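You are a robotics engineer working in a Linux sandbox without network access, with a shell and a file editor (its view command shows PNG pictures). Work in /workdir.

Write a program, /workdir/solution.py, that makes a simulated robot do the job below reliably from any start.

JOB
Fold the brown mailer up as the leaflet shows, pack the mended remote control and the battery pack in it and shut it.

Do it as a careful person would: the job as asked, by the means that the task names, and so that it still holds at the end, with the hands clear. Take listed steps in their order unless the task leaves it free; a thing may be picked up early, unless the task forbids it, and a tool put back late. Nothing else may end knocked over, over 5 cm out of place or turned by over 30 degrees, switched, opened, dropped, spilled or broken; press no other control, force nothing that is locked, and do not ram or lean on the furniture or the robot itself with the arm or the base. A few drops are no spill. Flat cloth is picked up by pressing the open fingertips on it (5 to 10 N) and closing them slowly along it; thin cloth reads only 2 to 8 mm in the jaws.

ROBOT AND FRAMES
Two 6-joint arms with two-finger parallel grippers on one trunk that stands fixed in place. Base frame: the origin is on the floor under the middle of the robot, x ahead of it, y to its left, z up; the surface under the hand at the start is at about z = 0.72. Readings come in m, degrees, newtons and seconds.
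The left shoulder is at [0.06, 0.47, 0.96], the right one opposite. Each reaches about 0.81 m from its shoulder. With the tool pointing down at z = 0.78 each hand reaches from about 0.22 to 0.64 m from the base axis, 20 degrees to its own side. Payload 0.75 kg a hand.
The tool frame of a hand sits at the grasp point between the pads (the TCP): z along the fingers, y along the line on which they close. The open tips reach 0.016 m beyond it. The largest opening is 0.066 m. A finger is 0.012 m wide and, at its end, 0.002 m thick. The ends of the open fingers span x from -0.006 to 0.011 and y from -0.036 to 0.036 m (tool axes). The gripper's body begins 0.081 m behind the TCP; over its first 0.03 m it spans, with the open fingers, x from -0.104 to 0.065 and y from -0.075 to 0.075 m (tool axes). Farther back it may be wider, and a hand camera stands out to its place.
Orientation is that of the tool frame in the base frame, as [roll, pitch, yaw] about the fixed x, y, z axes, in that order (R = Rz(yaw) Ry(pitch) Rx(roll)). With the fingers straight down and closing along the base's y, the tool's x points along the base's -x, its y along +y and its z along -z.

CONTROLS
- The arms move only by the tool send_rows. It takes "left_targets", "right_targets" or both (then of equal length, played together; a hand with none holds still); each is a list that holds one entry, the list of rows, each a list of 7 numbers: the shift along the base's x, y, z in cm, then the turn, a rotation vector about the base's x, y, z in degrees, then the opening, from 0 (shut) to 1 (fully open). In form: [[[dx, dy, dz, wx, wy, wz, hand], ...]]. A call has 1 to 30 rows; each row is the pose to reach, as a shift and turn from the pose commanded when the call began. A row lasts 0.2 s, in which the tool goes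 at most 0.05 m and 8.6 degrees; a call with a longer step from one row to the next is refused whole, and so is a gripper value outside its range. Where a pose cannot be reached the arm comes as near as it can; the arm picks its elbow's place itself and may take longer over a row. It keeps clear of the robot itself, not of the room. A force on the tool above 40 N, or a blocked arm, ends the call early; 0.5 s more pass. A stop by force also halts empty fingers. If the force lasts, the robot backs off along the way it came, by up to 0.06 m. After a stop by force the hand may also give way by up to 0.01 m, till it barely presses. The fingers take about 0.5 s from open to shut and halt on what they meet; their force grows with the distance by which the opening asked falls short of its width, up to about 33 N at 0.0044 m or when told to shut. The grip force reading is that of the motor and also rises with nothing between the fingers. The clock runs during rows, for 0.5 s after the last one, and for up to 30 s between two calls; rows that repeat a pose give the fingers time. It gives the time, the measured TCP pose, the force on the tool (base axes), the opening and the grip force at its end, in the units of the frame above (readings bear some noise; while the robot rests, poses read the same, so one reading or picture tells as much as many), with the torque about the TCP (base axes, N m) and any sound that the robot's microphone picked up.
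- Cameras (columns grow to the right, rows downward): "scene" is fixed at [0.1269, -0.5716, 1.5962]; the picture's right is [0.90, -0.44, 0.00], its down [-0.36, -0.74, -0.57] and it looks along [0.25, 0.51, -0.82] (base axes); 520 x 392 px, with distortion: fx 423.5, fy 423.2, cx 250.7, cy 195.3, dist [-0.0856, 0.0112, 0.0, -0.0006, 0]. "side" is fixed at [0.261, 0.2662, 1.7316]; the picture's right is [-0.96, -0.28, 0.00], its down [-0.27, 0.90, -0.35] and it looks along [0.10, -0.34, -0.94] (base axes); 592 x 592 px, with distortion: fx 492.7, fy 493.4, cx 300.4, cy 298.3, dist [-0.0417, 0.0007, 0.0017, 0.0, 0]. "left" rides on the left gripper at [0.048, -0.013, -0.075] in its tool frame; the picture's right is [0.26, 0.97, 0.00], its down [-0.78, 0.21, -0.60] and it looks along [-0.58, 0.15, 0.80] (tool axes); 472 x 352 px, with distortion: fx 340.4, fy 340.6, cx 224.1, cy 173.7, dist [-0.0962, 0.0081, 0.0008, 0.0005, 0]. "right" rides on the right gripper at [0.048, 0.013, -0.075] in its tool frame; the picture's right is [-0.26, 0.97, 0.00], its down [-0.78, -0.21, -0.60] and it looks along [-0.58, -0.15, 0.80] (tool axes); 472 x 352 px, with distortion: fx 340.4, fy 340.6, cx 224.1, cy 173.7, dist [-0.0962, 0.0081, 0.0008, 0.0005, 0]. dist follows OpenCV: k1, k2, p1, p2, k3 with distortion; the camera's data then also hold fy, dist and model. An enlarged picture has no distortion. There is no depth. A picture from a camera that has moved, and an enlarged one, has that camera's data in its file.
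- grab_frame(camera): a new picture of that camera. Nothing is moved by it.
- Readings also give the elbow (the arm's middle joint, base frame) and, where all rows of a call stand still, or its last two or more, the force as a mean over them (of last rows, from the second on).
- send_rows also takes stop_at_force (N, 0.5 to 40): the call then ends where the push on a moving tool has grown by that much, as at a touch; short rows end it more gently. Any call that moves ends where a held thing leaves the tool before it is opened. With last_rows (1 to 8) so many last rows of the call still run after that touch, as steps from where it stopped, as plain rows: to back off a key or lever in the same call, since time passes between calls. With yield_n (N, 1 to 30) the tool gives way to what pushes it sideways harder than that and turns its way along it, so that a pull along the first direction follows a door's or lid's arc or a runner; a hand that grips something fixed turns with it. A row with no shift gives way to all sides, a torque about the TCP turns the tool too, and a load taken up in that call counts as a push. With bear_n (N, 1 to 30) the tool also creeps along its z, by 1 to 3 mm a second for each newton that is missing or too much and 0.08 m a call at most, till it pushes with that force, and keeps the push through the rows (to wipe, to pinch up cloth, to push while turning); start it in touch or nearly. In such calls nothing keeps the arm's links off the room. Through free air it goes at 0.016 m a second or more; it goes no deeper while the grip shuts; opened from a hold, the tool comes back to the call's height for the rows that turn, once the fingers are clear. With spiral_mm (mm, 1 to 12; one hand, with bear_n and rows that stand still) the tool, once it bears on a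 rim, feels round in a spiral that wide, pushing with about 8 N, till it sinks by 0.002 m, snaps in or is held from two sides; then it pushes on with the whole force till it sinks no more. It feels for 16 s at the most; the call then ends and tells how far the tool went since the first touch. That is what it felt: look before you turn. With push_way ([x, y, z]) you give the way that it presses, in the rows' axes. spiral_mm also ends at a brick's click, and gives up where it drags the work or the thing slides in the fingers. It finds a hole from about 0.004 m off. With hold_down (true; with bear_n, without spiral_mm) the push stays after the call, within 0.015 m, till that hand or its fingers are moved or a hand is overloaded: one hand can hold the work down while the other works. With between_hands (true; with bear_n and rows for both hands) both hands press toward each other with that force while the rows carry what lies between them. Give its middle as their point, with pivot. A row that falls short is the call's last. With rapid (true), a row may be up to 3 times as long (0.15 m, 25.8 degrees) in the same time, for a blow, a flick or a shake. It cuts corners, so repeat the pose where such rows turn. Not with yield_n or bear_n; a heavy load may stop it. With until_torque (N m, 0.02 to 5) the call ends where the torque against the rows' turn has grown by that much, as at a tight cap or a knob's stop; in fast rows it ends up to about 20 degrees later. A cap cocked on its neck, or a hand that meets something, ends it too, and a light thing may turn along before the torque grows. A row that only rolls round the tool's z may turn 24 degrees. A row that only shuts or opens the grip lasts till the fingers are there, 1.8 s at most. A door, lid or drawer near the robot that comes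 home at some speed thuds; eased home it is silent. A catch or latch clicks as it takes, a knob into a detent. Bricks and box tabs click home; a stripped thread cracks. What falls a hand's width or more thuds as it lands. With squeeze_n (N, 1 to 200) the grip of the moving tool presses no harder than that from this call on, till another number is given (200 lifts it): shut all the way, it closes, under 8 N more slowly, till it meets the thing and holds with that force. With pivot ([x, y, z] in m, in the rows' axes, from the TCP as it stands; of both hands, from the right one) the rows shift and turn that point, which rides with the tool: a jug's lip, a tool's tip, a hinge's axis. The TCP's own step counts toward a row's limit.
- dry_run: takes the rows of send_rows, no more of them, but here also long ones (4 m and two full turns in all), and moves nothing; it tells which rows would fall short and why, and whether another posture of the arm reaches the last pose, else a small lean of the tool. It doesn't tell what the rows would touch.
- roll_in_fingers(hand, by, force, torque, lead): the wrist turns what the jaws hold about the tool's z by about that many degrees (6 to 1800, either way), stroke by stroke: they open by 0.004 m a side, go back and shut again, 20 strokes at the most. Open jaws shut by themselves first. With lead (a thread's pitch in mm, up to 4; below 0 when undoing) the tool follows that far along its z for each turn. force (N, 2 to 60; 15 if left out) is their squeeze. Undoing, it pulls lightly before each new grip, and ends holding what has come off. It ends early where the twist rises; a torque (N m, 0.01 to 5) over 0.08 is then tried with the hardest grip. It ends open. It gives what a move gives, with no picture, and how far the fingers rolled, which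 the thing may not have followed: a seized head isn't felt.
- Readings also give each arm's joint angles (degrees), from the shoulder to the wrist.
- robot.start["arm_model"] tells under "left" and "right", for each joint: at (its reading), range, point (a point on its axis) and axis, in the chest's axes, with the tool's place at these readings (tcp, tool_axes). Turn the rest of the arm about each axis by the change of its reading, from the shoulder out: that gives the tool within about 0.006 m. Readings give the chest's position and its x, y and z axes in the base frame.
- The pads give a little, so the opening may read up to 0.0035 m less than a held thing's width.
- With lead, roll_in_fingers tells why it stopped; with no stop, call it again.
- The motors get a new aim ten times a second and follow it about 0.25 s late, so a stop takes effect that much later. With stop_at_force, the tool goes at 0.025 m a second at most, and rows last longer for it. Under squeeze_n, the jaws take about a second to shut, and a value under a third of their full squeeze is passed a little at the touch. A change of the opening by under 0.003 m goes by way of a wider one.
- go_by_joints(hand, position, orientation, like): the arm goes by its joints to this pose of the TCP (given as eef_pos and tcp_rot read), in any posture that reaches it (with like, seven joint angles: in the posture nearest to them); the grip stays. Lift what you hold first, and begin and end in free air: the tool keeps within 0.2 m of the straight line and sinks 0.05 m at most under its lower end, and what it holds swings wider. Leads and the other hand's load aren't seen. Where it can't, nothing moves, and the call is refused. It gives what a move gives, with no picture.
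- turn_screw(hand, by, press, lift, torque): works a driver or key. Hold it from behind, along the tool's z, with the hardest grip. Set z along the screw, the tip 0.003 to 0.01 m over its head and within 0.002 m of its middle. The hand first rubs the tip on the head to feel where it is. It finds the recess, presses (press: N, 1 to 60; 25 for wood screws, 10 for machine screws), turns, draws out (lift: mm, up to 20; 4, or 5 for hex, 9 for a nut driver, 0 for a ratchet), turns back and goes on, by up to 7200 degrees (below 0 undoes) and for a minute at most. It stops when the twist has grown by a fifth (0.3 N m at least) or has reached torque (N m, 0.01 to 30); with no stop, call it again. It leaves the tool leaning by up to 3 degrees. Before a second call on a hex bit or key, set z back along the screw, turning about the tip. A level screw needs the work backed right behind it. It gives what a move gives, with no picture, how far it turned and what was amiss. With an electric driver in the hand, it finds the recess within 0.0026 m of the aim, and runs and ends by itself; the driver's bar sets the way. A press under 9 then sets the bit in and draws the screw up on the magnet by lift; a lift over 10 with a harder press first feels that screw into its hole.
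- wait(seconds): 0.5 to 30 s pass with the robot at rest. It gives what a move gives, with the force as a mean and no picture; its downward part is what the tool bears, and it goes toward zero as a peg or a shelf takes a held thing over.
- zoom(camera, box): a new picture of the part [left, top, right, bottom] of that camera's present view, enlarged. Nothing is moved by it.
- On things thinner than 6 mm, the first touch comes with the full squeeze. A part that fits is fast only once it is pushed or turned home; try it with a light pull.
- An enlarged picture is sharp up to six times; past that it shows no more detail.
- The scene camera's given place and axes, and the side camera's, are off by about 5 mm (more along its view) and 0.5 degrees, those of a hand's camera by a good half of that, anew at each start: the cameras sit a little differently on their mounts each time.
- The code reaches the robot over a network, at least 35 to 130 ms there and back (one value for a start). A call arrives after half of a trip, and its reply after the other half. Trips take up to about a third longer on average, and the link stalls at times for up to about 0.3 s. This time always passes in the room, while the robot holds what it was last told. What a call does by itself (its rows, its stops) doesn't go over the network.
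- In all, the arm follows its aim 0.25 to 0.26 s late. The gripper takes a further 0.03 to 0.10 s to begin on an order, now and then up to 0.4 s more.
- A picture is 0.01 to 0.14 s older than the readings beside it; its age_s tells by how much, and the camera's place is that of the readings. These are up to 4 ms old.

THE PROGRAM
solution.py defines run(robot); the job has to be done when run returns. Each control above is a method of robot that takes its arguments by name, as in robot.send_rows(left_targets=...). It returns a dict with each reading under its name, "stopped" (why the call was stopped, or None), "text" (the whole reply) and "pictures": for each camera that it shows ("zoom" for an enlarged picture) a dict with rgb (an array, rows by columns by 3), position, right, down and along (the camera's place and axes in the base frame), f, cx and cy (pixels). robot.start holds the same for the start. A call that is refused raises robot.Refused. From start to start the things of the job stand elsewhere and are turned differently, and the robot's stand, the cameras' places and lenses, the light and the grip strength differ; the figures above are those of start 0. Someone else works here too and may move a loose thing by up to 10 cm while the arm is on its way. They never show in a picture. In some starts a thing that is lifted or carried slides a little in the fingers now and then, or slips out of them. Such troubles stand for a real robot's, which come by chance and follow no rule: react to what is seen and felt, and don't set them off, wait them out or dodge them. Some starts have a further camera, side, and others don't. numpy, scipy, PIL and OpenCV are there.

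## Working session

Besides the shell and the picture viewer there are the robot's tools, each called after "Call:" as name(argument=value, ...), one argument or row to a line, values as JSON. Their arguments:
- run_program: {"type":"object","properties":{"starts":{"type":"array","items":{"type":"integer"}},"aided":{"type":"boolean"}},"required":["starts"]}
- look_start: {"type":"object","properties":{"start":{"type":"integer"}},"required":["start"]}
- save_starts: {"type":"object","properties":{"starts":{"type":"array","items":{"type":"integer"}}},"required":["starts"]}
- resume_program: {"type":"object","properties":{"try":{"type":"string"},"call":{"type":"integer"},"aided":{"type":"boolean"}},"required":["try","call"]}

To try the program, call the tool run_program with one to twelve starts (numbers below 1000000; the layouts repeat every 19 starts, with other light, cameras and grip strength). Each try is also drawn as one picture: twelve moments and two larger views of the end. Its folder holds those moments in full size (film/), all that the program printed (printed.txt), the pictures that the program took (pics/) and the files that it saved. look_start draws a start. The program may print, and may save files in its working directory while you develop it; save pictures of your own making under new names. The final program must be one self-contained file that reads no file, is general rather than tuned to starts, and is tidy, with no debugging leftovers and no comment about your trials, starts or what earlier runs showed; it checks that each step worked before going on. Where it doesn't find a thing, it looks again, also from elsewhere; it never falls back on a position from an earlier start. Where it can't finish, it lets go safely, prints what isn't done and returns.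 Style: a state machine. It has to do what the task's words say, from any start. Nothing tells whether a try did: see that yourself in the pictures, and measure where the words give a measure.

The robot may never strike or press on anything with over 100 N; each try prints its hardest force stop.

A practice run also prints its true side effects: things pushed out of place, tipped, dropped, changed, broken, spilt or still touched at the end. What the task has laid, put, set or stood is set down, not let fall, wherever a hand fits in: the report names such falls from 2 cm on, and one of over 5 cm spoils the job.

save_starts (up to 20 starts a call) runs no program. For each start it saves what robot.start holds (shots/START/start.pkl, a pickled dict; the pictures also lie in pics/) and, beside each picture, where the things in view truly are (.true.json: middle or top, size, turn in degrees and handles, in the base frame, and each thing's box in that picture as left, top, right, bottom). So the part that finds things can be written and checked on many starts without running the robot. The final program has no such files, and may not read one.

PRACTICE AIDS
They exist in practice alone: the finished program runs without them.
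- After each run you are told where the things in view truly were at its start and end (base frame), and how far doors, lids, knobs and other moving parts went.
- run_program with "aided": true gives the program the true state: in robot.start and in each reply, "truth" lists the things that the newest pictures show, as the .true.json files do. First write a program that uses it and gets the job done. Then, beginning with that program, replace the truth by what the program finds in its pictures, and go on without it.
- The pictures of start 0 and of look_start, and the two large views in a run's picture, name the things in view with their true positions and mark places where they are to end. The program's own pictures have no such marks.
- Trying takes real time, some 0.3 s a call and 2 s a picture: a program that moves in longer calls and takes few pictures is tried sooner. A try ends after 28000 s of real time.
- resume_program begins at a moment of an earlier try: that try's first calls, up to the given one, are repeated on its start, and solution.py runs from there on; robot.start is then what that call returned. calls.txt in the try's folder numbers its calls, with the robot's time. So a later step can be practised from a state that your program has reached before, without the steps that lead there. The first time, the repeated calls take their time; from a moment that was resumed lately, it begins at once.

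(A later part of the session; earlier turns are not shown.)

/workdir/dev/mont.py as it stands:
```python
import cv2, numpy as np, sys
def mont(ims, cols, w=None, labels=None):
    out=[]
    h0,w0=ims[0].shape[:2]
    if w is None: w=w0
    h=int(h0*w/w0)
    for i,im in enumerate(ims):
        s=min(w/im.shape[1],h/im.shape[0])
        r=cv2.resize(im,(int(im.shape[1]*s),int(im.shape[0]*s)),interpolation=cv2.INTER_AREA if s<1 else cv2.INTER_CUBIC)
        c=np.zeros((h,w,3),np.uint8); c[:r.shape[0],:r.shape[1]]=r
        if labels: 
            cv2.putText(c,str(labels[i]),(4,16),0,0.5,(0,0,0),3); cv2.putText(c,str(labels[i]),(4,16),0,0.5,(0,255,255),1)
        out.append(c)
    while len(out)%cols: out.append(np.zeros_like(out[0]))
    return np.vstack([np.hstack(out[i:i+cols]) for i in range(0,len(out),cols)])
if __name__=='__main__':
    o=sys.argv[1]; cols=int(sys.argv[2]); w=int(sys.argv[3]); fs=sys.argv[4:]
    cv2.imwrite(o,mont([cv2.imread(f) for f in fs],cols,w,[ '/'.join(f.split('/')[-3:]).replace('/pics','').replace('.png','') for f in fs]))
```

```bash
cd /workdir && ls runs | grep -E '^09[2-4]'; ls runs/094_start42 ; ls runs/094_start42/pics | tail -30; tail -75 runs/094_start42/calls.txt | cut -c1-150; ls dev; sed -n 1,70p src/b_model.py
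```

```text
092_start31
092_start35
092_start36
092_start38
092_start39
092_start40
093_start31
094_start42
094_start43
094_start44
094_start46
094_start47
094_start48
094_start49
094_start51
094_start52
094_start55
calls.txt
film
film.png
pics
printed.txt
solution.py
469_right.json
469_right.png
474_left.json
474_left.png
475_right.json
475_right.png
491_left.json
491_left.png
492_right.json
492_right.png
511_left.json
511_left.png
512_right.json
512_right.png
519_left.json
519_left.png
520_right.json
520_right.png
539_left.json
539_left.png
540_right.json
540_right.png
547_left.json
547_left.png
548_right.json
548_right.png
568_left.json
568_left.png
569_right.json
569_right.png
442 985.5 s send_rows
443 986.8 s send_rows
444 988.7 s send_rows
445 989.5 s send_rows
446 990.4 s send_rows
447 994.3 s send_rows
448 995.8 s send_rows
449 997.7 s send_rows
450 999.7 s send_rows
451 1001.5 s send_rows
452 1003.4 s send_rows
453 1005.9 s send_rows
454 1014.5 s wait
455 1016.6 s send_rows
456 1020.5 s send_rows
457 1020.6 s grab_frame
458 1020.8 s grab_frame
459 1028.2 s send_rows
460 1029.0 s send_rows
461 1029.9 s send_rows
462 1030.8 s send_rows
463 1034.5 s send_rows
464 1037.4 s send_rows
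465 1037.5 s grab_frame
466 1037.7 s grab_frame
467 1041.3 s send_rows
468 1042.2 s send_rows
469 1043.1 s send_rows
470 1044.0 s send_rows
471 1045.2 s send_rows
472 1047.1 s send_rows
473 1047.9 s send_rows
474 1051.8 s send_rows
475 1053.3 s send_rows
476 1054.7 s send_rows
477 1056.8 s send_rows
478 1058.6 s send_rows
479 1060.6 s send_rows
480 1063.1 s send_rows
481 1071.7 s wait
482 1073.9 s send_rows
483 1077.4 s send_rows
484 1077.5 s grab_frame
485 1077.7 s grab_frame
486 1085.6 s send_rows
487 1086.7 s send_rows
488 1087.5 s send_rows
489 1088.4 s send_rows
490 1092.2 s send_rows
491 1095.1 s send_rows
492 1095.2 s grab_frame
493 1095.4 s grab_frame
494 1099.4 s send_rows
495 1100.2 s send_rows
496 1101.1 s send_rows
497 1102.0 s send_rows
498 1103.2 s send_rows
499 1105.1 s send_rows
500 1106.0 s send_rows
501 1106.9 s send_rows
502 1110.8 s send_rows
503 1112.4 s send_rows
504 1113.9 s send_rows
505 1115.8 s send_rows
506 1117.7 s send_rows
507 1119.6 s send_rows
508 1122.1 s send_rows
509 1130.7 s wait
510 1132.8 s send_rows
511 1136.7 s send_rows
512 1136.8 s grab_frame
513 1137.0 s grab_frame
514 1144.9 s send_rows
515 1147.7 s send_rows
516 1149.6 s send_rows
a3.py
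a3b.py
a3c.py
a3d.py
a4.py
a5.py
att.py
bs.py
cal0.py
dry.py
dry2.py
dry3.py
e1.py
e10.py
e11.py
e12.py
e13.py
e14.py
e15.py
e16.py
e17.py
e18.py
e19.py
e2.py
e20.py
e21.py
e22.py
e23.py
e24.py
e25.py
e26.py
e27.py
e28.py
e29.py
e3.py
e30.py
e31.py
e32.py
e33.py
e34.py
e35.py
e36.py
e37.py
e38.py
e39.py
e4.py
e40.py
e41.py
e42.py
e43.py
e44.py
e45.py
e5.py
e6.py
e7.py
e8.py
e9.py
ed.py
final.py
flat.py
g1.py
g2.py
g3.py
g4.py
g5.py
g6.py
g7.py
g8.py
g9.py
geo.py
geo0.py
h.py
hi.py
kin.py
ld.py
lg.sh
lib.py
lk.py
mk.py
mk.sh
mk2.py
mont.py
pk.py
pre.py
prim.py
prim_old.py
rect.py
t1.py
ti.py
tm.py
tops.py
tr.py
va.py
x2.py
x3.py
xlib.py


# ---------------------------------------------------------------- the mailer
# Millimetres in the mailer's frame: x to its right, y toward the lid, z up from the table.

CARD = 3.0
WALL_Y, EAR_X, SIDE_X, TOP_X, INNER_X, RIM_X = 59.0, 95.0, 98.2, 159.4, 166.1, 224.5
LID_Y, WING_X, FLAP_Y = 120.0, 87.0, 234.0
SIDE_CREASES = ("outer", "top", "inner")
OUTLINE_POINTS = 80


def mirrored(half):
    return half + [(-x, y) for x, y in half[::-1]]


def mailer_panels():
    """Each panel's parent, a point of its crease, its outward direction and its outline when flat."""
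    panels = {
        "base": (None, None, None, mirrored([(SIDE_X, -WALL_Y), (SIDE_X, WALL_Y)])),
        "front": ("base", (0, -WALL_Y), -Y, mirrored(
            [(0.1, -109.5), (5.5, -111), (9.2, -114.5), (10.6, -120), (EAR_X, -120), (EAR_X, -WALL_Y)])),
        "back": ("base", (0, WALL_Y), Y, mirrored([(EAR_X, WALL_Y), (EAR_X, LID_Y)])),
        "lid": ("back", (0, LID_Y), Y, mirrored([(87.5, LID_Y), (87.5, FLAP_Y)])),
        "flap": ("lid", (0, FLAP_Y), Y, mirrored(
            [(82.3, FLAP_Y), (82.3, 267), (80.5, 275), (76, 282), (69, 287), (61, 288.7)]))}
    ear = [(EAR_X, 61.8), (146, 61.8), (149.3, 65.5), (149.3, 102.3), (125, 115.7), (EAR_X, 118.3)]
    wing = [(87.5, 122.5), (95.5, 124), (104, 128), (113, 135), (121.5, 144.5), (130, 156.5), (138.8, 171),
            (138.8, 209.5), (87.5, 227.5)]
    inner = [(INNER_X, -56.3), (RIM_X, -53.3), (RIM_X, -42.5), (227.5, -40), (227.5, -22), (RIM_X, -19.5)]
    inner += [(x, -y) for x, y in inner[::-1]]
    outer = [(SIDE_X, -60.5), (TOP_X, -60.5), (TOP_X, 60.5), (SIDE_X, 60.5)]
    top = [(TOP_X, -56.5), (INNER_X, -56.5), (INNER_X, 56.5), (TOP_X, 56.5)]
    for s in (1, -1):
        for name, parent, x, outline in (
                ("front ear", "front", EAR_X, [(x, -y) for x, y in ear[::-1]]), ("back ear", "back", EAR_X, ear),
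                ("wing", "lid", WING_X, wing), ("outer", "base", SIDE_X, outer),
                ("top", ("outer", s), TOP_X, top), ("inner", ("top", s), INNER_X, inner)):
            panels[name, s] = (parent, (s * x, 0), s * X, [(s * u, v) for u, v in outline[::s]])
    return panels


PANELS = mailer_panels()
NAMES = list(PANELS)
PARENT = [NAMES.index(PANELS[name][0]) if PANELS[name][0] else None for name in NAMES]
HINGE = np.array([[*(PANELS[name][1] or (0, 0)), CARD / 2] for name in NAMES], float)
CREASE = np.array([Z if name == "base" else np.cross(PANELS[name][2], Z) for name in NAMES])
OUTLINES = [np.array(PANELS[name][3], float) for name in NAMES]
CORNERS = np.array([[[x, y, z] for x, y in np.resize(outline, (12, 2)) for z in (0, CARD)] for outline in OUTLINES])


def carried_by():
    """Which panels (rows) move with which crease (columns); the base's turn counts as the first crease."""
    table = np.eye(len(NAMES), dtype=bool)
    for k in range(1, len(NAMES)):
        table[k] |= table[PARENT[k]]
    return table


def blank_map():
    """The flat blank as a picture of panel numbers, two pixels to the millimetre."""
    picture = np.full((1200, 1200), 255, np.uint8)
    for k, outline in enumerate(OUTLINES):
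        cv2.fillPoly(picture, [np.round(outline * 2 + 600).astype(np.int32)], k)
    return picture


def rim_samples(spacing=4.5):
    """Points along the panels' outlines, their outward normals, their panels, and whether the card is cut there."""
    points, normals, owners = [], [], []
```

```bash
cd /workdir && ls runs/094_start42/pics | tail -60 | grep png | tr '\n' ' '; ls runs/094_start49/pics | tail -60 | grep png | tr '\n' ' '; cd runs/094_start42/pics; python3 /workdir/dev/mont.py /workdir/view/m42.png 4 470 $(ls *.png | tail -16)
```

```text
363_right.png 365_right.png 368_right.png 379_left.png 380_right.png 382_right.png 384_right.png 389_right.png 401_left.png 402_right.png 422_left.png 423_right.png 449_left.png 450_right.png 468_left.png 469_right.png 474_left.png 475_right.png 491_left.png 492_right.png 511_left.png 512_right.png 519_left.png 520_right.png 539_left.png 540_right.png 547_left.png 548_right.png 568_left.png 569_right.png 307_right.png 309_right.png 313_right.png 322_left.png 323_right.png 325_right.png 327_right.png 329_right.png 341_left.png 342_right.png 365_left.png 366_right.png 398_left.png 399_right.png 420_left.png 421_right.png 427_left.png 428_right.png 447_left.png 448_right.png 469_left.png 470_right.png 474_left.png 475_right.png 495_left.png 496_right.png 517_left.png 518_right.png 522_left.png 523_right.png 
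```

View /workdir/view/m42.png

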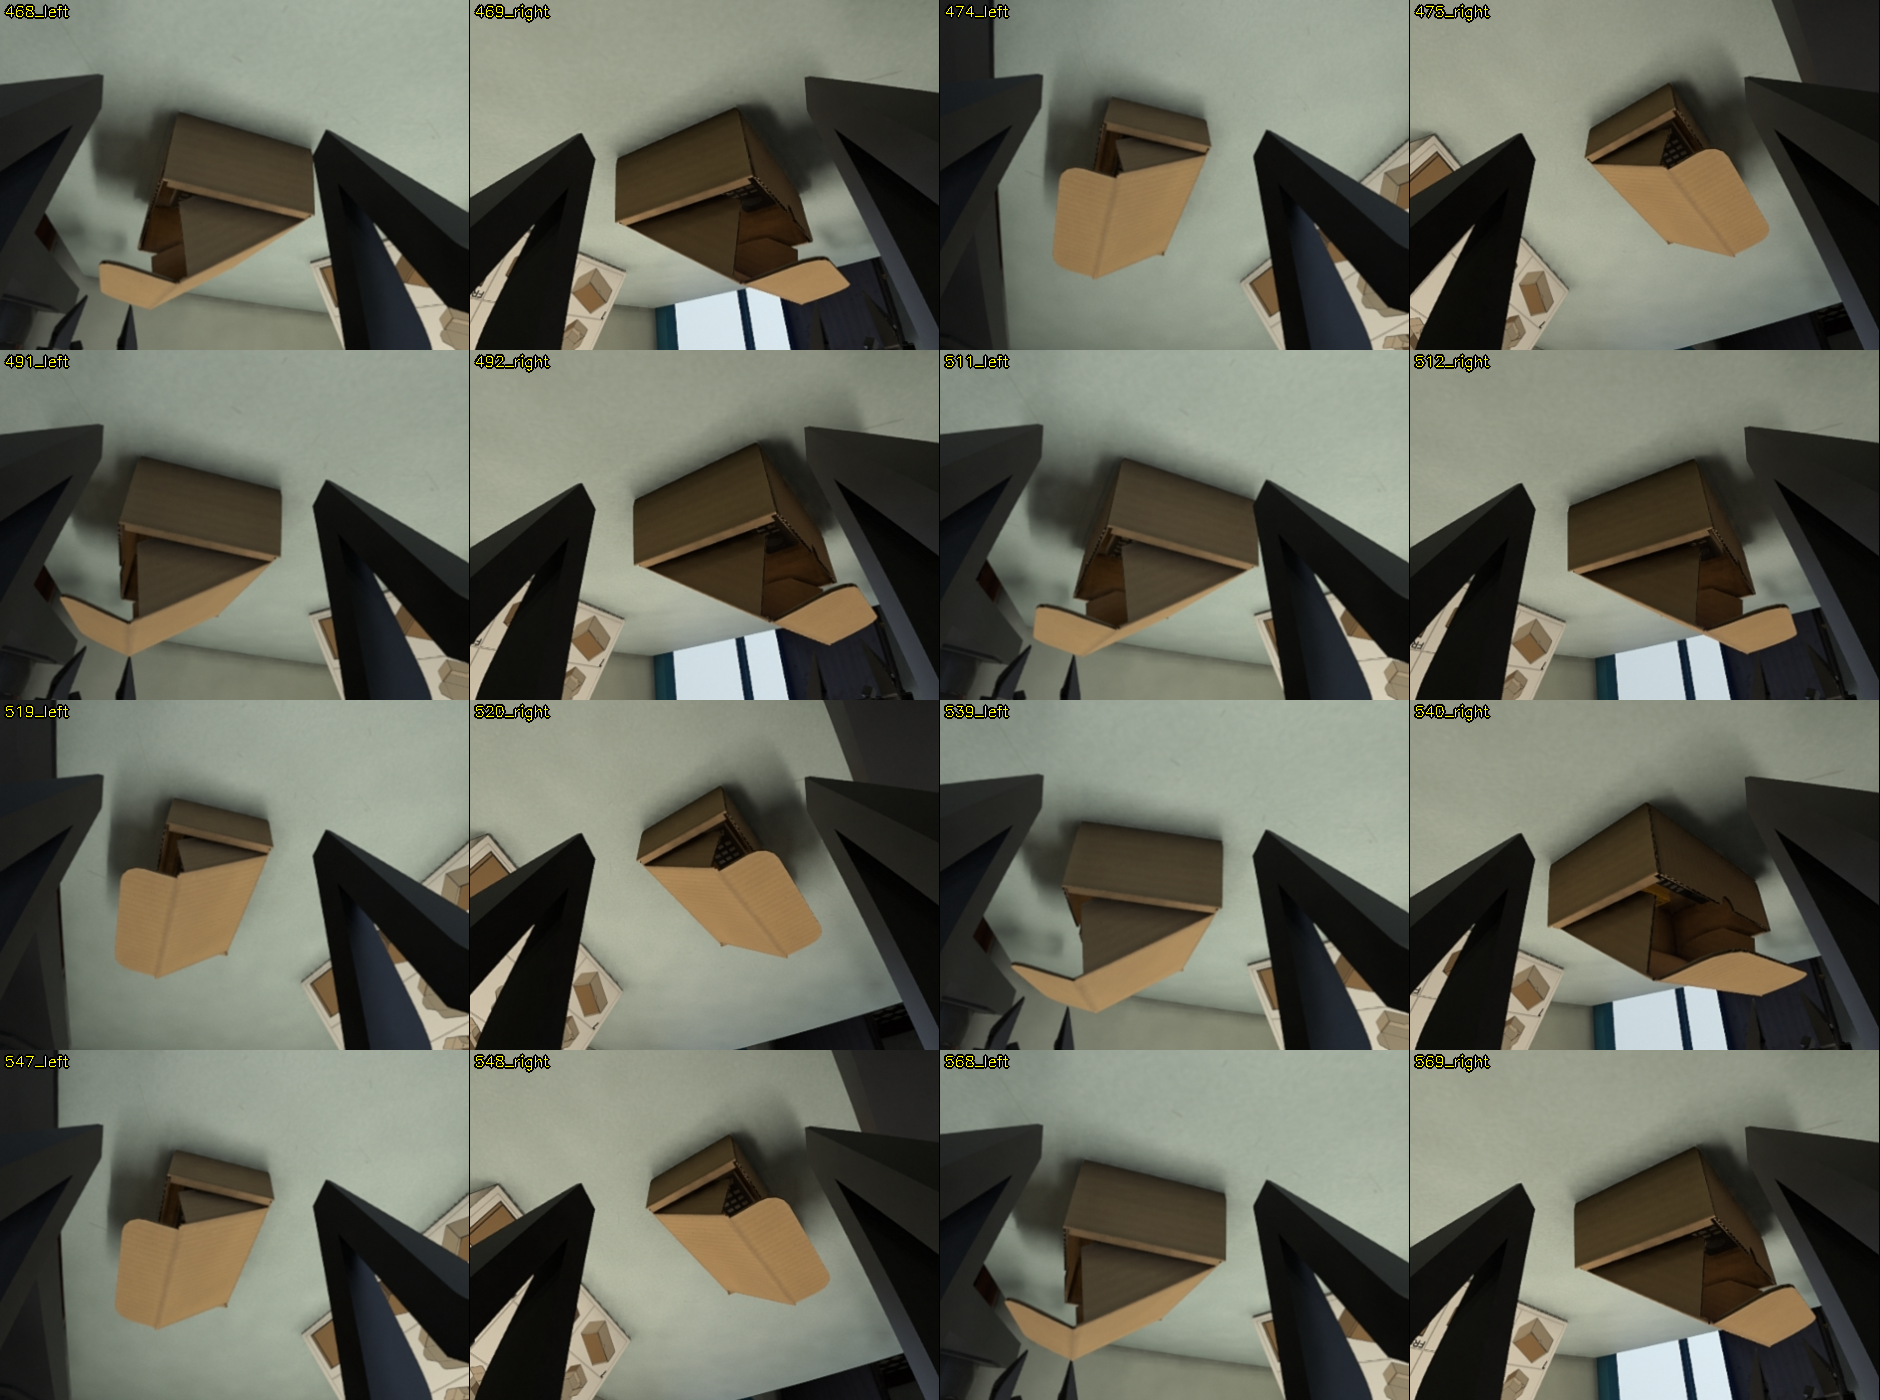

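```bash
cd /workdir && cat dev/mk2.py; cat dev/h.py; cat runs/094_start42/pics/468_left.json; ls runs/094_start42/pics | head -50 | tr '\n' ' '
```

```text
import sys,glob,base64,pickle,re
# mk2.py [TRUST=1] [STOP_AT='x'] [NOTES=[..]] [FROM='run/mark'] [EXTRA='file']
o=dict(TRUST=0,STOP_AT=None,NOTES=[],FROM=None,EXTRA=None)
for a in sys.argv[1:]: k,v=a.split('=',1); o[k]=v.split(',') if k=='NOTES' else int(v) if k=='TRUST' else v
src=''.join(open(f).read() for f in sorted(glob.glob('/workdir/src/[a-y]_*.py'))); st=''
if o['FROM']:
    r,st,k=o['FROM'].split('/'); D='/workdir/runs/%03d_start%s'%(int(r),st); raw=open(D+'/mark%02d.pkl'%int(k),'rb').read(); st=base64.b64encode(raw).decode(); S=pickle.loads(raw)
    print(D.split('/')[-1],S['state'],'clock',S['clock'],[l.strip()[:40] for l in open(D+'/calls.txt') if l.split()[0].isdigit() and abs(int(l.split()[0])-S['calls'])<=1],'call',S['calls'])
s=src+'\nSTATE=%r\n'%st+''.join('%s=%r\n'%(k,o[k]) for k in ('TRUST','STOP_AT','NOTES'))+open('/workdir/dev/h.py').read()+(open(o['EXTRA']).read() if o['EXTRA'] else '')
compile(s,'solution.py','exec'); open('/workdir/solution.py','w').write(s)

# ======== development harness
import pickle, time, base64, traceback, zlib
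from PIL import Image
np.set_printoptions(precision=1,suppress=True,linewidth=170)
_print=print
def print(*a,**k):
    with open('log.txt','a') as f: _print(*a,file=f,**k)
TN={'front':'front wall','back':'back wall','lid':'lid','flap':'tuck flap'}
for s_,n_ in ((1,'right'),(-1,'left')):
    for a_,b_ in (('front ear','front ear'),('back ear','back ear'),('wing','lid wing'),('outer','outer wall'),('top','wall top'),('inner','inner wall')): TN[a_,s_]=n_+' '+b_
def short(n): return n if isinstance(n,str) else ('R' if n[1]>0 else 'L')+''.join(w[0] for w in n[0].split())
class D: T={}; fresh=set(); gauge=np.zeros(3); calls=0; k=0; job=None; marks=0; pics={}; cpu=0
def upd(r):
    for t in r.get('truth',[]) or []: n=t['name'].replace('brown mailer ',''); D.T[n]=t; D.fresh.add(n)
def to_mine(x,y,yaw):
    p=turn(Z,D.gauge[2])[:2,:2]@[x-330,y]+[330,0]+D.gauge[:2]; return np.r_[p,yaw+D.gauge[2]]
def truth(like):
    m=Mailer(0,0,0); m.state[3:]=like[3:]; known=np.zeros(len(like),bool); known[:3]=True
    for k,n in TN.items():
        if n in D.fresh: m[k]=D.T[n]['now']; known[figure(k)]=True
    Rb=turn(Z,D.T['brown mailer']['yaw'])
    for k,c,sg in (('front','front ear',1),('back','back ear',-1),('lid','wing',-1)):
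        v=[q*np.array(D.T[TN[c,q]]['axis'])@Rb for q in (1,-1) if TN[c,q] in D.fresh]
        if v and not known[figure(k)] and (k!='lid' or known[figure('back')]):
            v=np.mean(v,0); m[k]=(np.degrees(np.arctan2(sg*v[2],-v[1]))+90)%360-90-(m['back'] if k=='lid' else 0); known[figure(k)]=True
    F=m.frames(); A=[[0,0]]; B=[D.T['brown mailer']['centre'][:2]]
    for k,n in TN.items():
        i=q=NAMES.index(k); ok=True
        while q: ok&=known[q+2]; q=PARENT[q]
        if not ok or n not in D.fresh or not isinstance(k,str) and k[0] not in('outer','top','inner'): continue
        A.append((F[0][i]@HINGE[i]+F[1][i])[:2]); B.append(D.T[n]['pivot'][:2])
        P=OUTLINES[i]; c=np.r_[(P.min(0)+P.max(0))/2,1.5]
        if k in('front','back','lid') or k[0] in('outer','top'): A.append((F[0][i]@c+F[1][i])[:2]); B.append(D.T[n]['centre'][:2])
    A=np.array(A);B=np.array(B)*1000; a=A-A.mean(0); b=B-B.mean(0); y0=np.radians(D.T['brown mailer']['yaw'])
    yaw=np.arctan2((a[:,0]*b[:,1]-a[:,1]*b[:,0]).sum()+1000*np.sin(y0),(a*b).sum()+1000*np.cos(y0))
    m.state[:3]=to_mine(*(B.mean(0)-rot_z(yaw)[:2,:2]@A.mean(0)),np.degrees(yaw)); return m.state,known
class Spy:
    def __init__(s,r):
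        s.r=r; s.start=dict(r.start); s.Refused=r.Refused; upd(r.start)
        if STATE: s.start['pictures']={n:dict(right=X,down=Y,along=Z,position=X) for n in HANDS}
    def __getattr__(s,n):
        def f(**k):
            D.calls+=1
            if n not in('grab_frame','zoom'): D.fresh=set()
            r=getattr(s.r,n)(**k); upd(r)
            wh='>'.join(f.name for f in traceback.extract_stack() if f.name in vars(Hands))
            if r.get('stopped'): print('   STOP',wh,r['stopped'][11:80].split(';')[0])
            for h in HANDS:
                F=np.linalg.norm(r.get(h+'_wrist_force',[0]))
                if n=='send_rows' and F>20: open('force.txt','a').write('%d %s %s %.0f\n'%(D.calls,wh,h,F))
            for line in r.get('text','').split('\n'):
                if any(w in line.lower() for w in ('click','thud','sound','crack','heard','short','reach')): print('   TEXT',line[:200])
            return r
        return f
_init=View.__init__
def init(s,p,arm=None):
    _init(s,p,arm); s.raw=(p,pickle.loads(pickle.dumps(arm.__dict__)) if arm else None)
View.__init__=init
def dump(kind,views,**more):
    D.k+=1; name='%s%02d'%(kind,D.k)
    raws=[(dict(p,rgb=cv2.imencode('.png',p['rgb'])[1].tobytes()),a) for p,a in (v.raw for v in views)]
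    pickle.dump(dict(views=raws,T=D.T,fresh=D.fresh,gauge=D.gauge,**more),open(name+'.pkl','wb')); return name
def show(st,known=None,ref=None,lim=3):
    return ' '.join('%s=%.0f'%(short(n),st[figure(n)]) for n in NAMES[1:] if (known is None or known[figure(n)]) and abs(st[figure(n)]-(0 if ref is None else ref[figure(n)]))>=lim)
_measure=measure
def measure(m,views,creases,earlier):
    before=m.state.copy(); t0=time.process_time(); ok=_measure(m,views,creases,earlier); got=m.state.copy(); cpu=time.process_time()-t0
    if 'brown mailer' not in D.T:
        name=dump('look',views,before=before,creases=creases,got=got,earlier=earlier); print(name,'%.0fs'%D.job.body.reply['clock'],ok,got[:3],show(got,ref=D.last,lim=2.5)); D.last=got; return ok
    tr,known=truth(got); name=dump('look',views,before=before,creases=creases,truth=tr,known=known,got=got,earlier=earlier)
    want=np.array([n in creases and len(creases)<8 for n in NAMES[1:]]); e=got-tr
    print(name,'%.0fs'%D.job.body.reply['clock'],tr[:3],show(tr,known,np.where(np.r_[0,0,0,want],-999,D.last),2.5),'| err',e[:3],show(e,known,lim=3.5),'q%.2f'%m.q[1],'' if ok else 'NOT OK')
    D.last=np.where(known,tr,D.last)
    if TRUST: m.state[:]=np.where(known,tr,before); return True
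    return ok
D.last=np.zeros(19)
_spot=spot
def spot(it,views):
    ok=_spot(it,views); t=[x for n,x in D.T.items() if it.name in n]
    if not t: print(dump('item',views,item=it.name),ok,it.state); return ok
    t=t[0]; tr=to_mine(*np.array(t['centre'][:2])*1000,t['yaw']+90*(it.colour=='dark')); e=it.state-tr; e[2]=(e[2]+90)%180-90
    print(dump('item',views,item=it.name,truth=tr),it.name[:6],'%.2f'%ok,tr,'z',t['centre'][2],'err',e,it.size[2],np.array(it.q)*100)
    if TRUST: it.state[:]=tr; return 1
    return ok
_showing=Item.showing
def showing(it,views,least=0.75):
    r=_showing(it,views,least)
    if least<0.5: print(dump('item',views,item=it.name),'local %.2f'%r,it.state,np.array(it.q)*100)
    return r
Item.showing=showing
_survey=Hands.survey
def survey(s):
    views=_survey(s)
    if 'brown mailer' in D.T:
        tr=truth(s.mailer.state)[0]; D.gauge=np.r_[0,0,s.mailer.state[2]-tr[2]]; D.gauge[:2]=s.mailer.state[:2]-to_mine(*tr[:3])[:2]
    print(dump('survey',views,got=s.mailer.state),'gauge',D.gauge,[np.degrees(a.offsets) for a in s.arms]); return views
Hands.survey=survey
_nip=Hands.nip
def nip(s,arm,pinch,tilt,*a):
    w=_nip(s,arm,pinch,tilt,*a); print('   nip',arm.name[0],tilt,'%.1f'%w,s.way(arm).miss); return w
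Hands.nip=nip
def mark(job,state):
    D.marks+=1; S=dict(arms={a.name:a.__dict__ for a in job.arms},mailer=job.mailer.state,attempts=job.attempts,tabs=job.tabs,bench=job.bench.state,unpacked=len(job.unpacked),state=state,gauge=D.gauge,last=D.last,clock=job.body.reply['clock'],calls=D.calls)
    pickle.dump(S,open('mark%02d.pkl'%D.marks,'wb')); print('-- m%d %s (call %d)'%(D.marks,state,D.calls)) if state!=D.state else None; D.state=state
    if state==STOP_AT: raise SystemExit
D.state=None
for n_ in 'begin make_room side_creases lid_up front_wall back_wall ears walls_upright side_walls pack lid_flaps shut'.split():
    def w_(s,f=getattr(Job,n_),n=n_): mark(s,n); return f(s)
    setattr(Job,n_,w_)
def note(job,arm,tag=''):
    w=job.way(arm); tr,known=truth(job.mailer.state); F=w.frame
    print('    ',tag,arm.name[0],'miss',arm.miss()@F*1000,'F',arm.force@F,'op %.1f'%(arm.opening*1000),'box',tr[:3]-job.mailer.state[:3],show(tr,known,job.mailer.state,4))
_play=Body.play
def play(s,*ways,**o):
    _play(s,*ways,**o); st=[f for f in traceback.extract_stack() if f.name in NOTES]
    if st and 'brown mailer' in D.T and not any(f.name in('settle','go','stand_back','resume') for f in traceback.extract_stack()): note(D.job,ways[0].arm,'%s:%d'%(st[-1].name,st[-1].lineno))
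Body.play=play
def setup(robot):
    job=D.job=Job(Spy(robot)); state='begin'
    if STATE:
        S=pickle.loads(base64.b64decode(STATE))
        for a in job.arms: a.__dict__.update(S['arms'][a.name])
        job.mailer.state[:]=S['mailer']; job.last_seen=job.mailer.state.copy(); job.tabs=S.get('tabs',Counter(left=2,right=2)); job.attempts=S['attempts']; job.unpacked=dict(list(job.unpacked.items())[2-S['unpacked']:]); job.bench.state[:]=S.get('bench',job.bench.state); state=S['state']; D.gauge=S['gauge']; D.last=S['last']; D.calls=S['calls']
    return job,state
def run(robot):
    job,state=setup(robot)
    try: job.run(state)
    except SystemExit: pass
    except Exception: print(traceback.format_exc())
    _print(open('log.txt').read().strip().split('\n')[-1][:200])
def adopt(robot,state,**angles):
    job,_=setup(robot); job.attempts=Counter(); job.tabs=Counter()
    for a in job.arms:
        a.read(robot.start); a.goal=a.q.copy(); a.push=np.zeros(3); a.trim=np.zeros(6); a.lost=True; a.grip=min(1,a.opening/0.066)
    for a in job.arms: job.body.regain(a)
    job.stand_back(*job.arms); [job.picture(a) for a in (None,*job.arms)]
    job.mailer.state[:]=truth(job.mailer.state)[0]; job.last_seen=job.mailer.state.copy(); job.look(); return job
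def fin(f):
    def run(robot):
        try: f(robot)
        except SystemExit: pass
        except Exception: print(traceback.format_exc())
        _print(open('log.txt').read())
    return run
{"position": [0.3353, 0.3211, 0.8963], "right": [0.9569, 0.2622, -0.1249], "down": [0.2363, -0.4528, 0.8597], "along": [0.1689, -0.8522, -0.4952], "f": 340.4, "cx": 224.1, "cy": 173.7, "fy": 340.6, "dist": [-0.0962, 0.0081, 0.0008, 0.0005, 0], "model": "radial", "age_s": 0.08}000_left.json 000_left.png 000_right.json 000_right.png 000_scene.json 000_scene.png 000_side.json 000_side.png 004_scene.json 004_scene.png 005_left.json 005_left.png 006_right.json 006_right.png 008_left.json 008_left.png 009_right.json 009_right.png 012_left.json 012_left.png 013_right.json 013_right.png 015_left.json 015_left.png 016_right.json 016_right.png 019_left.json 019_left.png 020_right.json 020_right.png 022_left.json 022_left.png 023_right.json 023_right.png 026_left.json 026_left.png 027_right.json 027_right.png 029_left.json 029_left.png 030_right.json 030_right.png 033_left.json 033_left.png 034_right.json 034_right.png 040_left.json 040_left.png 041_right.json 041_right.png 
```

```bash
cd /workdir && sed -n 1,215p src/d_see.py
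```

```text
# ---------------------------------------------------------------- seeing
# Lengths are millimetres in the base frame here.

CALIBRATION_SPREAD = np.r_[0.03, 0.015, 0.015, 0.06, 0.03, 0.06, [0.003] * 3, [0.007] * 3, [0.003] * 3, [0.005] * 3]
FINGER = np.array([(x, y, z) for z, xs, ys in ((18, (-7, 12), (-1.5, 5)), (-45, (-30, 32), (3, 40)))
                   for x in xs for y in ys], float)

SWING = {"front": (0, 105), "back": (0, 105), "lid": (-15, 96), "flap": (-15, 115), "outer": (0, 96), "top": (0, 105),
         "inner": (-6, 120)}


def sample(image, points):
    return cv2.remap(image, np.ascontiguousarray(points, np.float32), None, cv2.INTER_LINEAR)


class View:
    """One picture: which pixels show card and which the bare table, and where its camera was."""

    def __init__(self, picture, arm=None):
        self.arm, self.slip = arm, np.zeros(6)
        self.focal = np.array([picture["f"], picture.get("fy", picture["f"])])
        self.centre = np.array([picture["cx"], picture["cy"]])
        self.eye = axes, place = camera_pose(picture)
        if arm:
            self.eye, R = arm.eye, axes @ arm.eye[0].T
            self.q = arm.solve(place - R @ (arm.eye[1] + TIP), R, arm.q)
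        self.locate()
        lens = np.array([[self.focal[0], 0, self.centre[0]], [0, self.focal[1], self.centre[1]], [0, 0, 1]])
        self.rgb = cv2.undistort(picture["rgb"], lens, np.array(picture.get("dist", [0] * 5), float))
        self.classify()

    def locate(self):
        axes, place = self.eye
        if self.arm:
            tip, R = self.arm.pose(self.q)
            axes, place = R @ axes @ spin(self.arm.mount[3:]), tip + R @ (place + self.arm.mount[:3])
        self.axes, self.place = spin(self.slip[3:]) @ axes, place * 1000 + self.slip[:3]

    def project(self, points):
        seen = (points - self.place) @ self.axes
        depth = np.maximum(seen[..., 2], 15)
        return np.stack([self.centre[k] + self.focal[k] * seen[..., k] / depth for k in (0, 1)], -1)

    def rays(self, pixels):
        """Directions through pixels, of depth one."""
        flat = (np.asarray(pixels, float) - self.centre) / self.focal
        return np.concatenate([flat, np.ones_like(flat[..., :1])], -1) @ self.axes.T

    def classify(self):
        colour = cv2.GaussianBlur(self.rgb.astype(np.float32), (0, 0), 0.6) + 4
        red, green, blue = np.moveaxis(np.log(colour), 2, 0)
        free = np.pad(np.ones(np.subtract(red.shape, 4), np.uint8), 2)
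        if self.arm:
            for side in (1, -1):
                finger = (FINGER + Y * self.arm.opening * 500) * [1, side, 1] / 1000 - TIP - self.eye[1]
                seen = finger @ self.eye[0]
                corners = self.centre + self.focal * seen[:, :2] / np.maximum(seen[:, 2:], 0.005)
                cv2.fillConvexPoly(free, cv2.convexHull(corners.astype(np.int32)), 0)
        self.free, free = free.astype(np.float32), free > 0
        light, warmth = colour[..., 1], red - (green + blue) / 2
        bright = free & (light > 0.55 * np.percentile(light[free], 90))
        warmth -= np.percentile(warmth[bright], 10)
        bare = bright & (warmth < 0.12)
        light, yellowness = light / np.median(light[bare]), green - blue - np.median((green - blue)[bare])
        yellow = free & ((yellowness > 0.3 + 1.3 * (red - green)) | (yellowness > 0.22) & (light > 1.1))
        patch = cv2.connectedComponents((yellow | free & (light > 1.27)).astype(np.uint8))[1]
        glossy = (np.bincount(patch.ravel(), yellow.ravel()) > 0.05 * np.bincount(patch.ravel()))[patch]
        dark = free & (warmth < 0.22) & (light < 0.6)
        self.card = (free & ~yellow & (warmth > 0.22) & (light > 0.08)).astype(np.float32)
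        self.table = (free & (warmth < 0.22) & (light > (0.17 if self.arm else 0.36))).astype(np.float32)
        self.warmth = np.clip(warmth, 0, 0.42)
        self.slope = np.dstack([cv2.Sobel(green, -1, 1, 0), cv2.Sobel(green, -1, 0, 1)]) / 8
        self.votes = {"card": self.card - self.table}
        self.tones = {"yellow": 2 * red - blue, "dark": -red}
        for name, mask in (("yellow", glossy), ("dark", dark)):
            closed = cv2.morphologyEx(mask.astype(np.float32), cv2.MORPH_CLOSE, np.ones((9, 9)))
            self.votes[name] = (2 * closed - 1) * self.free

    def poll(self, votes, solids):
        """Sum of the votes that these convex solids cover."""
        mask = np.zeros(votes.shape, np.uint8)
        for corners in (self.project(np.asarray(solids)) * 16).astype(np.int32):
            cv2.fillConvexPoly(mask, cv2.convexHull(corners), 1, cv2.LINE_8, 4)
        return float(np.vdot(votes, mask))

    def depth(self, frames, pixels):
        """Depth of the mailer along the rays through these pixels; infinite where they miss it."""
        corners, (u, v) = self.project(solids_of(frames)), pixels.T
        low, high = corners.min(1), corners.max(1)
        panel, k = np.nonzero((u > low[:, :1]) & (u < high[:, :1]) & (v > low[:, 1:]) & (v < high[:, 1:]))
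        start = np.einsum("ki,kij->kj", self.place - frames[1], frames[0])[panel].T
        rays = (self.rays(pixels) @ frames[0])[panel, k].T
        nearest = np.full(len(pixels), np.inf)
        for face in (0, CARD):
            depth = (face - start[2]) / (rays[2] + 1e-12)
            column, row = ((start[:2] + rays[:2] * depth) * 2 + 600.5).clip(0, 1199).astype(int)
            hit = (BLANK[row, column] == panel) & (depth > 0)
            np.minimum.at(nearest, k[hit], depth[hit])
        return nearest

    def contours(self, frames, stride=1):
        """The rim points in sight: places, panels, pixels, normals, and whether the table lies behind them."""
        panel, cut = RIM_PANEL[::stride], RIM_CUT[::stride]
        turns = frames[0][panel]
        middle = np.einsum("nij,nj->ni", turns, RIM[::stride]) + frames[1][panel]
        outward, up = np.einsum("nij,nj->ni", turns, RIM_NORMAL[::stride]), turns[:, :, 2]
        sight = self.place - middle
        facing, cut_shows = np.einsum("ni,ni->n", up, sight), np.einsum("ni,ni->n", outward, sight) > 0
        edge = middle + up * (np.sign(facing) * np.where(cut_shows, -CARD / 2, CARD / 2))[:, None]
        pixels = self.project(edge)
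        along = self.project(edge + np.cross(up, outward)) - pixels
        length = np.hypot(*along.T) + 1e-9
        normals = along[:, ::-1] * [1, -1] / length[:, None]
        normals *= np.sign(np.einsum("ni,ni->n", self.project(edge + outward) - pixels, normals))[:, None]
        depth = -sight @ self.axes[:, 2]
        shown = (depth > 30) & (sample(self.free, pixels[None])[0] > 0.9) & (length * depth > 0.3 * self.focal[0])
        before, behind = np.full((2, len(shown)), np.inf)
        depths = self.depth(frames, np.r_[pixels[shown], (pixels + 2.5 * normals)[shown]])
        before[shown], behind[shown] = depths.reshape(2, -1)
        clear = np.isinf(behind)
        shown &= (before > depth - 7) & (clear | (cut & (behind > depth + 12)))
        edge = np.where((cut_shows & ~clear)[:, None], middle, edge)[shown]
        return edge, panel[shown], self.project(edge), normals[shown], clear[shown]

    def strength(self, pixels, normals, clear, offsets):
        """How much like the mailer's rim the picture looks at these offsets from the points."""
        line = (pixels[:, None] + normals[:, None] * offsets[None, :, None]).astype(np.float32)
        step = np.repeat(normals[:, None], len(offsets), 1).astype(np.float32)
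        inside = sample(self.card, line - 2.5 * step)
        against_table = (sample(self.warmth, line - step) - sample(self.warmth, line + step)) / 0.25
        against_card = sum(weight * np.abs(np.einsum("nki,ni->nk", sample(self.slope, line + shift * step), normals))
                           for shift, weight in ((-1.2, 0.3), (0, 0.4), (1.2, 0.3))) / 0.08
        return inside * np.where(clear[:, None], against_table * sample(self.table, line + 2.5 * step),
                                 against_card * sample(self.card, line + 3 * step))

    def matches(self, frames, reach):
        """Rim points with the pixels where they are seen, their normals and their weights."""
        points, panel, pixels, normals, clear = self.contours(frames)
        if not len(points):
            return points, panel, pixels, normals, np.zeros(0)
        offsets = np.arange(-reach - 1, reach + 1.1, 0.5)
        strength = self.strength(pixels, normals, clear, offsets)
        best = (strength * np.exp(-0.5 * (offsets / reach) ** 2)).argmax(1).clip(1, len(offsets) - 2)
        before, peak, after = (strength[np.arange(len(best)), best + k] for k in (-1, 0, 1))
        found = offsets[best] + 0.25 * np.clip((before - after) / np.minimum(before - 2 * peak + after, -1e-6), -1, 1)
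        weights = (peak > 0.45) * np.where(clear, 1.0, 0.3)
        return points, panel, pixels + normals * found[:, None], normals, weights

    def calibration_slopes(self):
        """How the camera shifts and turns with each figure of its arm's calibration."""
        axes, place, columns = self.axes, self.place, []
        for figures in (self.arm.offsets, self.arm.stand, self.arm.mount):
            for k in range(6):
                figures[k] += 1e-5
                self.locate()
                columns.append(np.r_[self.place - place, log_turn(self.axes @ axes.T)] / 1e-5)
                figures[k] -= 1e-5
        self.locate()
        return np.array(columns).T


def fit(mailer, views, spread, slip, reaches, arms=()):
    """Bring the model's rims onto those in the pictures.

    spread tells how far the mailer's state may be off, slip how far each camera may be (mm, radians).
    The given arms are calibrated on the way. Returns the uncertainty left in the state.
    """
    start, count = mailer.state.copy(), len(mailer.state)
    first_view = count + 18 * len(arms)
    prior = np.r_[spread, np.tile(CALIBRATION_SPREAD, len(arms)), np.tile(np.repeat(slip, 3), len(views))] ** -2.0
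    for reach in reaches:
        found = [view.matches(mailer.frames(), reach) for view in views]
        frames, scale = mailer.frames(), max(0.8, reach / 3)
        away = np.concatenate([mailer.state - start, *[np.r_[a.offsets, a.stand, a.mount] for a in arms],
                               *[view.slip for view in views]])
        axes = np.einsum("kij,kj->ki", frames[0], CREASE)
        hinges = np.einsum("kij,kj->ki", frames[0], HINGE) + frames[1]
        rows, errors, weights = [], [], []
        for number, (view, (points, panel, targets, normals, weight)) in enumerate(zip(views, found)):
            pixels = view.project(points)
            pull = np.stack([((view.project(points + 0.1 * axis) - pixels) * normals).sum(1) / 0.1
                             for axis in (X, Y, Z)], 1)
            camera = -np.hstack([pull, np.cross(points - view.place, pull)])
            slopes = np.zeros((len(points), len(prior)))
            slopes[:, :2] = pull[:, :2]
            swing = np.cross(axes, points[:, None] - hinges)
            slopes[:, 2:count] = np.radians((swing * pull[:, None]).sum(2)) * CARRIED[panel]
            slopes[:, first_view + 6 * number:][:, :6] = camera
            if view.arm in arms:
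                slopes[:, count + 18 * arms.index(view.arm):][:, :18] = camera @ view.calibration_slopes()
            rows.append(slopes)
            errors.append(((targets - pixels) * normals).sum(1))
            weights.append(weight)
        slopes, errors, weights = np.vstack(rows), np.concatenate(errors), np.concatenate(weights)
        change = np.zeros(len(prior))
        for softness in (2.0, 1.3, 1.0):
            left = (errors - slopes @ change) / (scale * softness)
            trust = weights / (1 + left ** 2) ** 2 / (1.5 * scale) ** 2
            normal = slopes.T @ (slopes * trust[:, None]) + np.diag(prior)
            change = np.linalg.solve(normal, slopes.T @ (trust * errors) - prior * away)
        mailer.state += change[:count]
        for arm, figures in zip(arms, change[count:first_view].reshape(-1, 3, 6)):
            arm.offsets, arm.stand, arm.mount = np.array([arm.offsets, arm.stand, arm.mount]) + figures
        for view, figures in zip(views, change[first_view:].reshape(-1, 6)):
            view.slip += figures
            view.locate()
    return np.sqrt(np.diag(np.linalg.inv(normal)))[:count]


def climb(thing, views, figures, steps):
    """Shift the given figures of the state, in ever finer steps, for as long as the model covers the thing better."""
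    best = thing.cover(views)
    for step in steps:
```

Call:
save_starts(
  starts=[42,46,49,55],
)

```text
shots/42: start.pkl, pics/000_scene.true.json, pics/000_right.true.json, pics/000_left.true.json, pics/000_side.true.json
shots/46: start.pkl, pics/000_scene.true.json, pics/000_right.true.json, pics/000_left.true.json, pics/000_side.true.json
shots/49: start.pkl, pics/000_scene.true.json, pics/000_right.true.json, pics/000_left.true.json, pics/000_side.true.json
shots/55: start.pkl, pics/000_scene.true.json, pics/000_right.true.json, pics/000_left.true.json, pics/000_side.true.json
```

```bash
cd /workdir && cat dev/ld.py; sed -n 215,262p src/d_see.py; for s in 42 49; do echo $s; grep -n -E "wait|grab" runs/094_start$s/calls.txt | awk '{print $1,$4}' | sed 's/.*://' | tail -52 | tr '\n' ' '; echo; done
```

```text
exec(open('/workdir/dev/lib.py').read())
def short(n): return n if isinstance(n,str) else ('R' if n[1]>0 else 'L')+''.join(w[0] for w in n[0].split())
def load(f):
    d=pickle.load(open(f,'rb')); vs=[]; arms={}
    for p,a in d['views']:
        p=dict(p,rgb=cv2.imdecode(np.frombuffer(p['rgb'],np.uint8),1)); arm=None
        if a: arm=arms.setdefault(a['name'],Arm.__new__(Arm)); arm.__dict__.update(a)
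        vs.append(View(p,arm))
    d['views']=vs; d['arms']=list(arms.values()); return d
def mk(st): m=Mailer(0,0,0); m.state[:]=st; return m
def tstate(d): return np.where(d['known'],d['truth'],d['before'])
def show(st,known=None,lim=3): return ' '.join('%s=%.0f'%(short(n),st[figure(n)]) for n in NAMES[1:] if (known is None or known[figure(n)]) and abs(st[figure(n)])>=lim)
def grid_im(ims,cols,out):
    while len(ims)%cols: ims.append(ims[0]*0)
    cv2.imwrite(out,np.vstack([np.hstack(ims[i:i+cols]) for i in range(0,len(ims),cols)]))
    for step in steps:
        better = True
        while better:
            better = False
            for k in figures:
                for change in (step, -step) if k < 2 else (step / 2, -step / 2):
                    thing.state[k] += change
                    score = thing.cover(views)
                    if score > best + 1:
                        best, better = score, True
                        break
                    thing.state[k] -= change
    return best


def search(thing, views, places, yaws):
    """Find a thing near the best of these places and turns."""
    tried = []
    for place in places:
        for yaw in yaws:
            thing.state[:3] = *place, yaw
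            tried.append((thing.cover(views), *place, yaw))
    results = []
    for _, *thing.state[:3] in sorted(tried, reverse=True)[:8]:
        results.append((climb(thing, views, (0, 1, 2), (16, 8, 4, 2, 1)), *thing.state[:3]))
    thing.state[:3] = max(results)[1:]


def grid(xs, ys):
    return [(x, y) for x in xs for y in ys]


def rim_marks(mailer, views, stride=1):
    """For each rim point in sight, how well an edge shows there, from 0 to 1."""
    frames, marks = mailer.frames(), [np.zeros(0)]
    for view in views:
        _, _, pixels, normals, clear = view.contours(frames, stride)
        if len(pixels):
            marks.append(view.strength(pixels, normals, clear, np.arange(-1.5, 1.6, 0.75)).max(1).clip(0, 1))
    return np.concatenate(marks)


def likeness(mailer, views, stride=1):
    return mailer.cover(views) + 12 * stride * (rim_marks(mailer, views, stride) - 0.5).sum()


def tucked_in(mailer, crease):
    """The angle of a crease that lies hidden in a locked side wall or under the shut lid, else None."""
42
258 wait 261 grab_frame 275 grab_frame 276 grab_frame 285 wait 288 grab_frame 299 grab_frame 300 grab_frame 304 grab_frame 305 grab_frame 307 grab_frame 309 grab_frame 314 grab_frame 317 grab_frame 319 grab_frame 322 grab_frame 332 grab_frame 333 grab_frame 335 grab_frame 337 grab_frame 342 grab_frame 353 grab_frame 354 grab_frame 363 wait 368 wait 373 grab_frame 374 grab_frame 389 wait 393 wait 398 grab_frame 399 grab_frame 413 wait 416 grab_frame 417 grab_frame 422 grab_frame 423 grab_frame 435 wait 438 grab_frame 439 grab_frame 454 wait 457 grab_frame 458 grab_frame 465 grab_frame 466 grab_frame 481 wait 484 grab_frame 485 grab_frame 492 grab_frame 493 grab_frame 509 wait 512 grab_frame 513 grab_frame 
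49
201 wait 204 grab_frame 221 grab_frame 222 grab_frame 226 wait 229 grab_frame 230 grab_frame 239 wait 242 grab_frame 254 grab_frame 255 grab_frame 261 grab_frame 262 grab_frame 264 grab_frame 266 grab_frame 270 grab_frame 278 grab_frame 279 grab_frame 281 grab_frame 283 grab_frame 285 grab_frame 296 grab_frame 297 grab_frame 308 wait 314 wait 319 grab_frame 320 grab_frame 339 wait 344 wait 350 grab_frame 351 grab_frame 368 wait 371 grab_frame 372 grab_frame 377 grab_frame 378 grab_frame 393 wait 396 grab_frame 397 grab_frame 414 wait 417 grab_frame 418 grab_frame 422 grab_frame 423 grab_frame 439 wait 442 grab_frame 443 grab_frame 460 wait 463 grab_frame 464 grab_frame 468 grab_frame 469 grab_frame 
```

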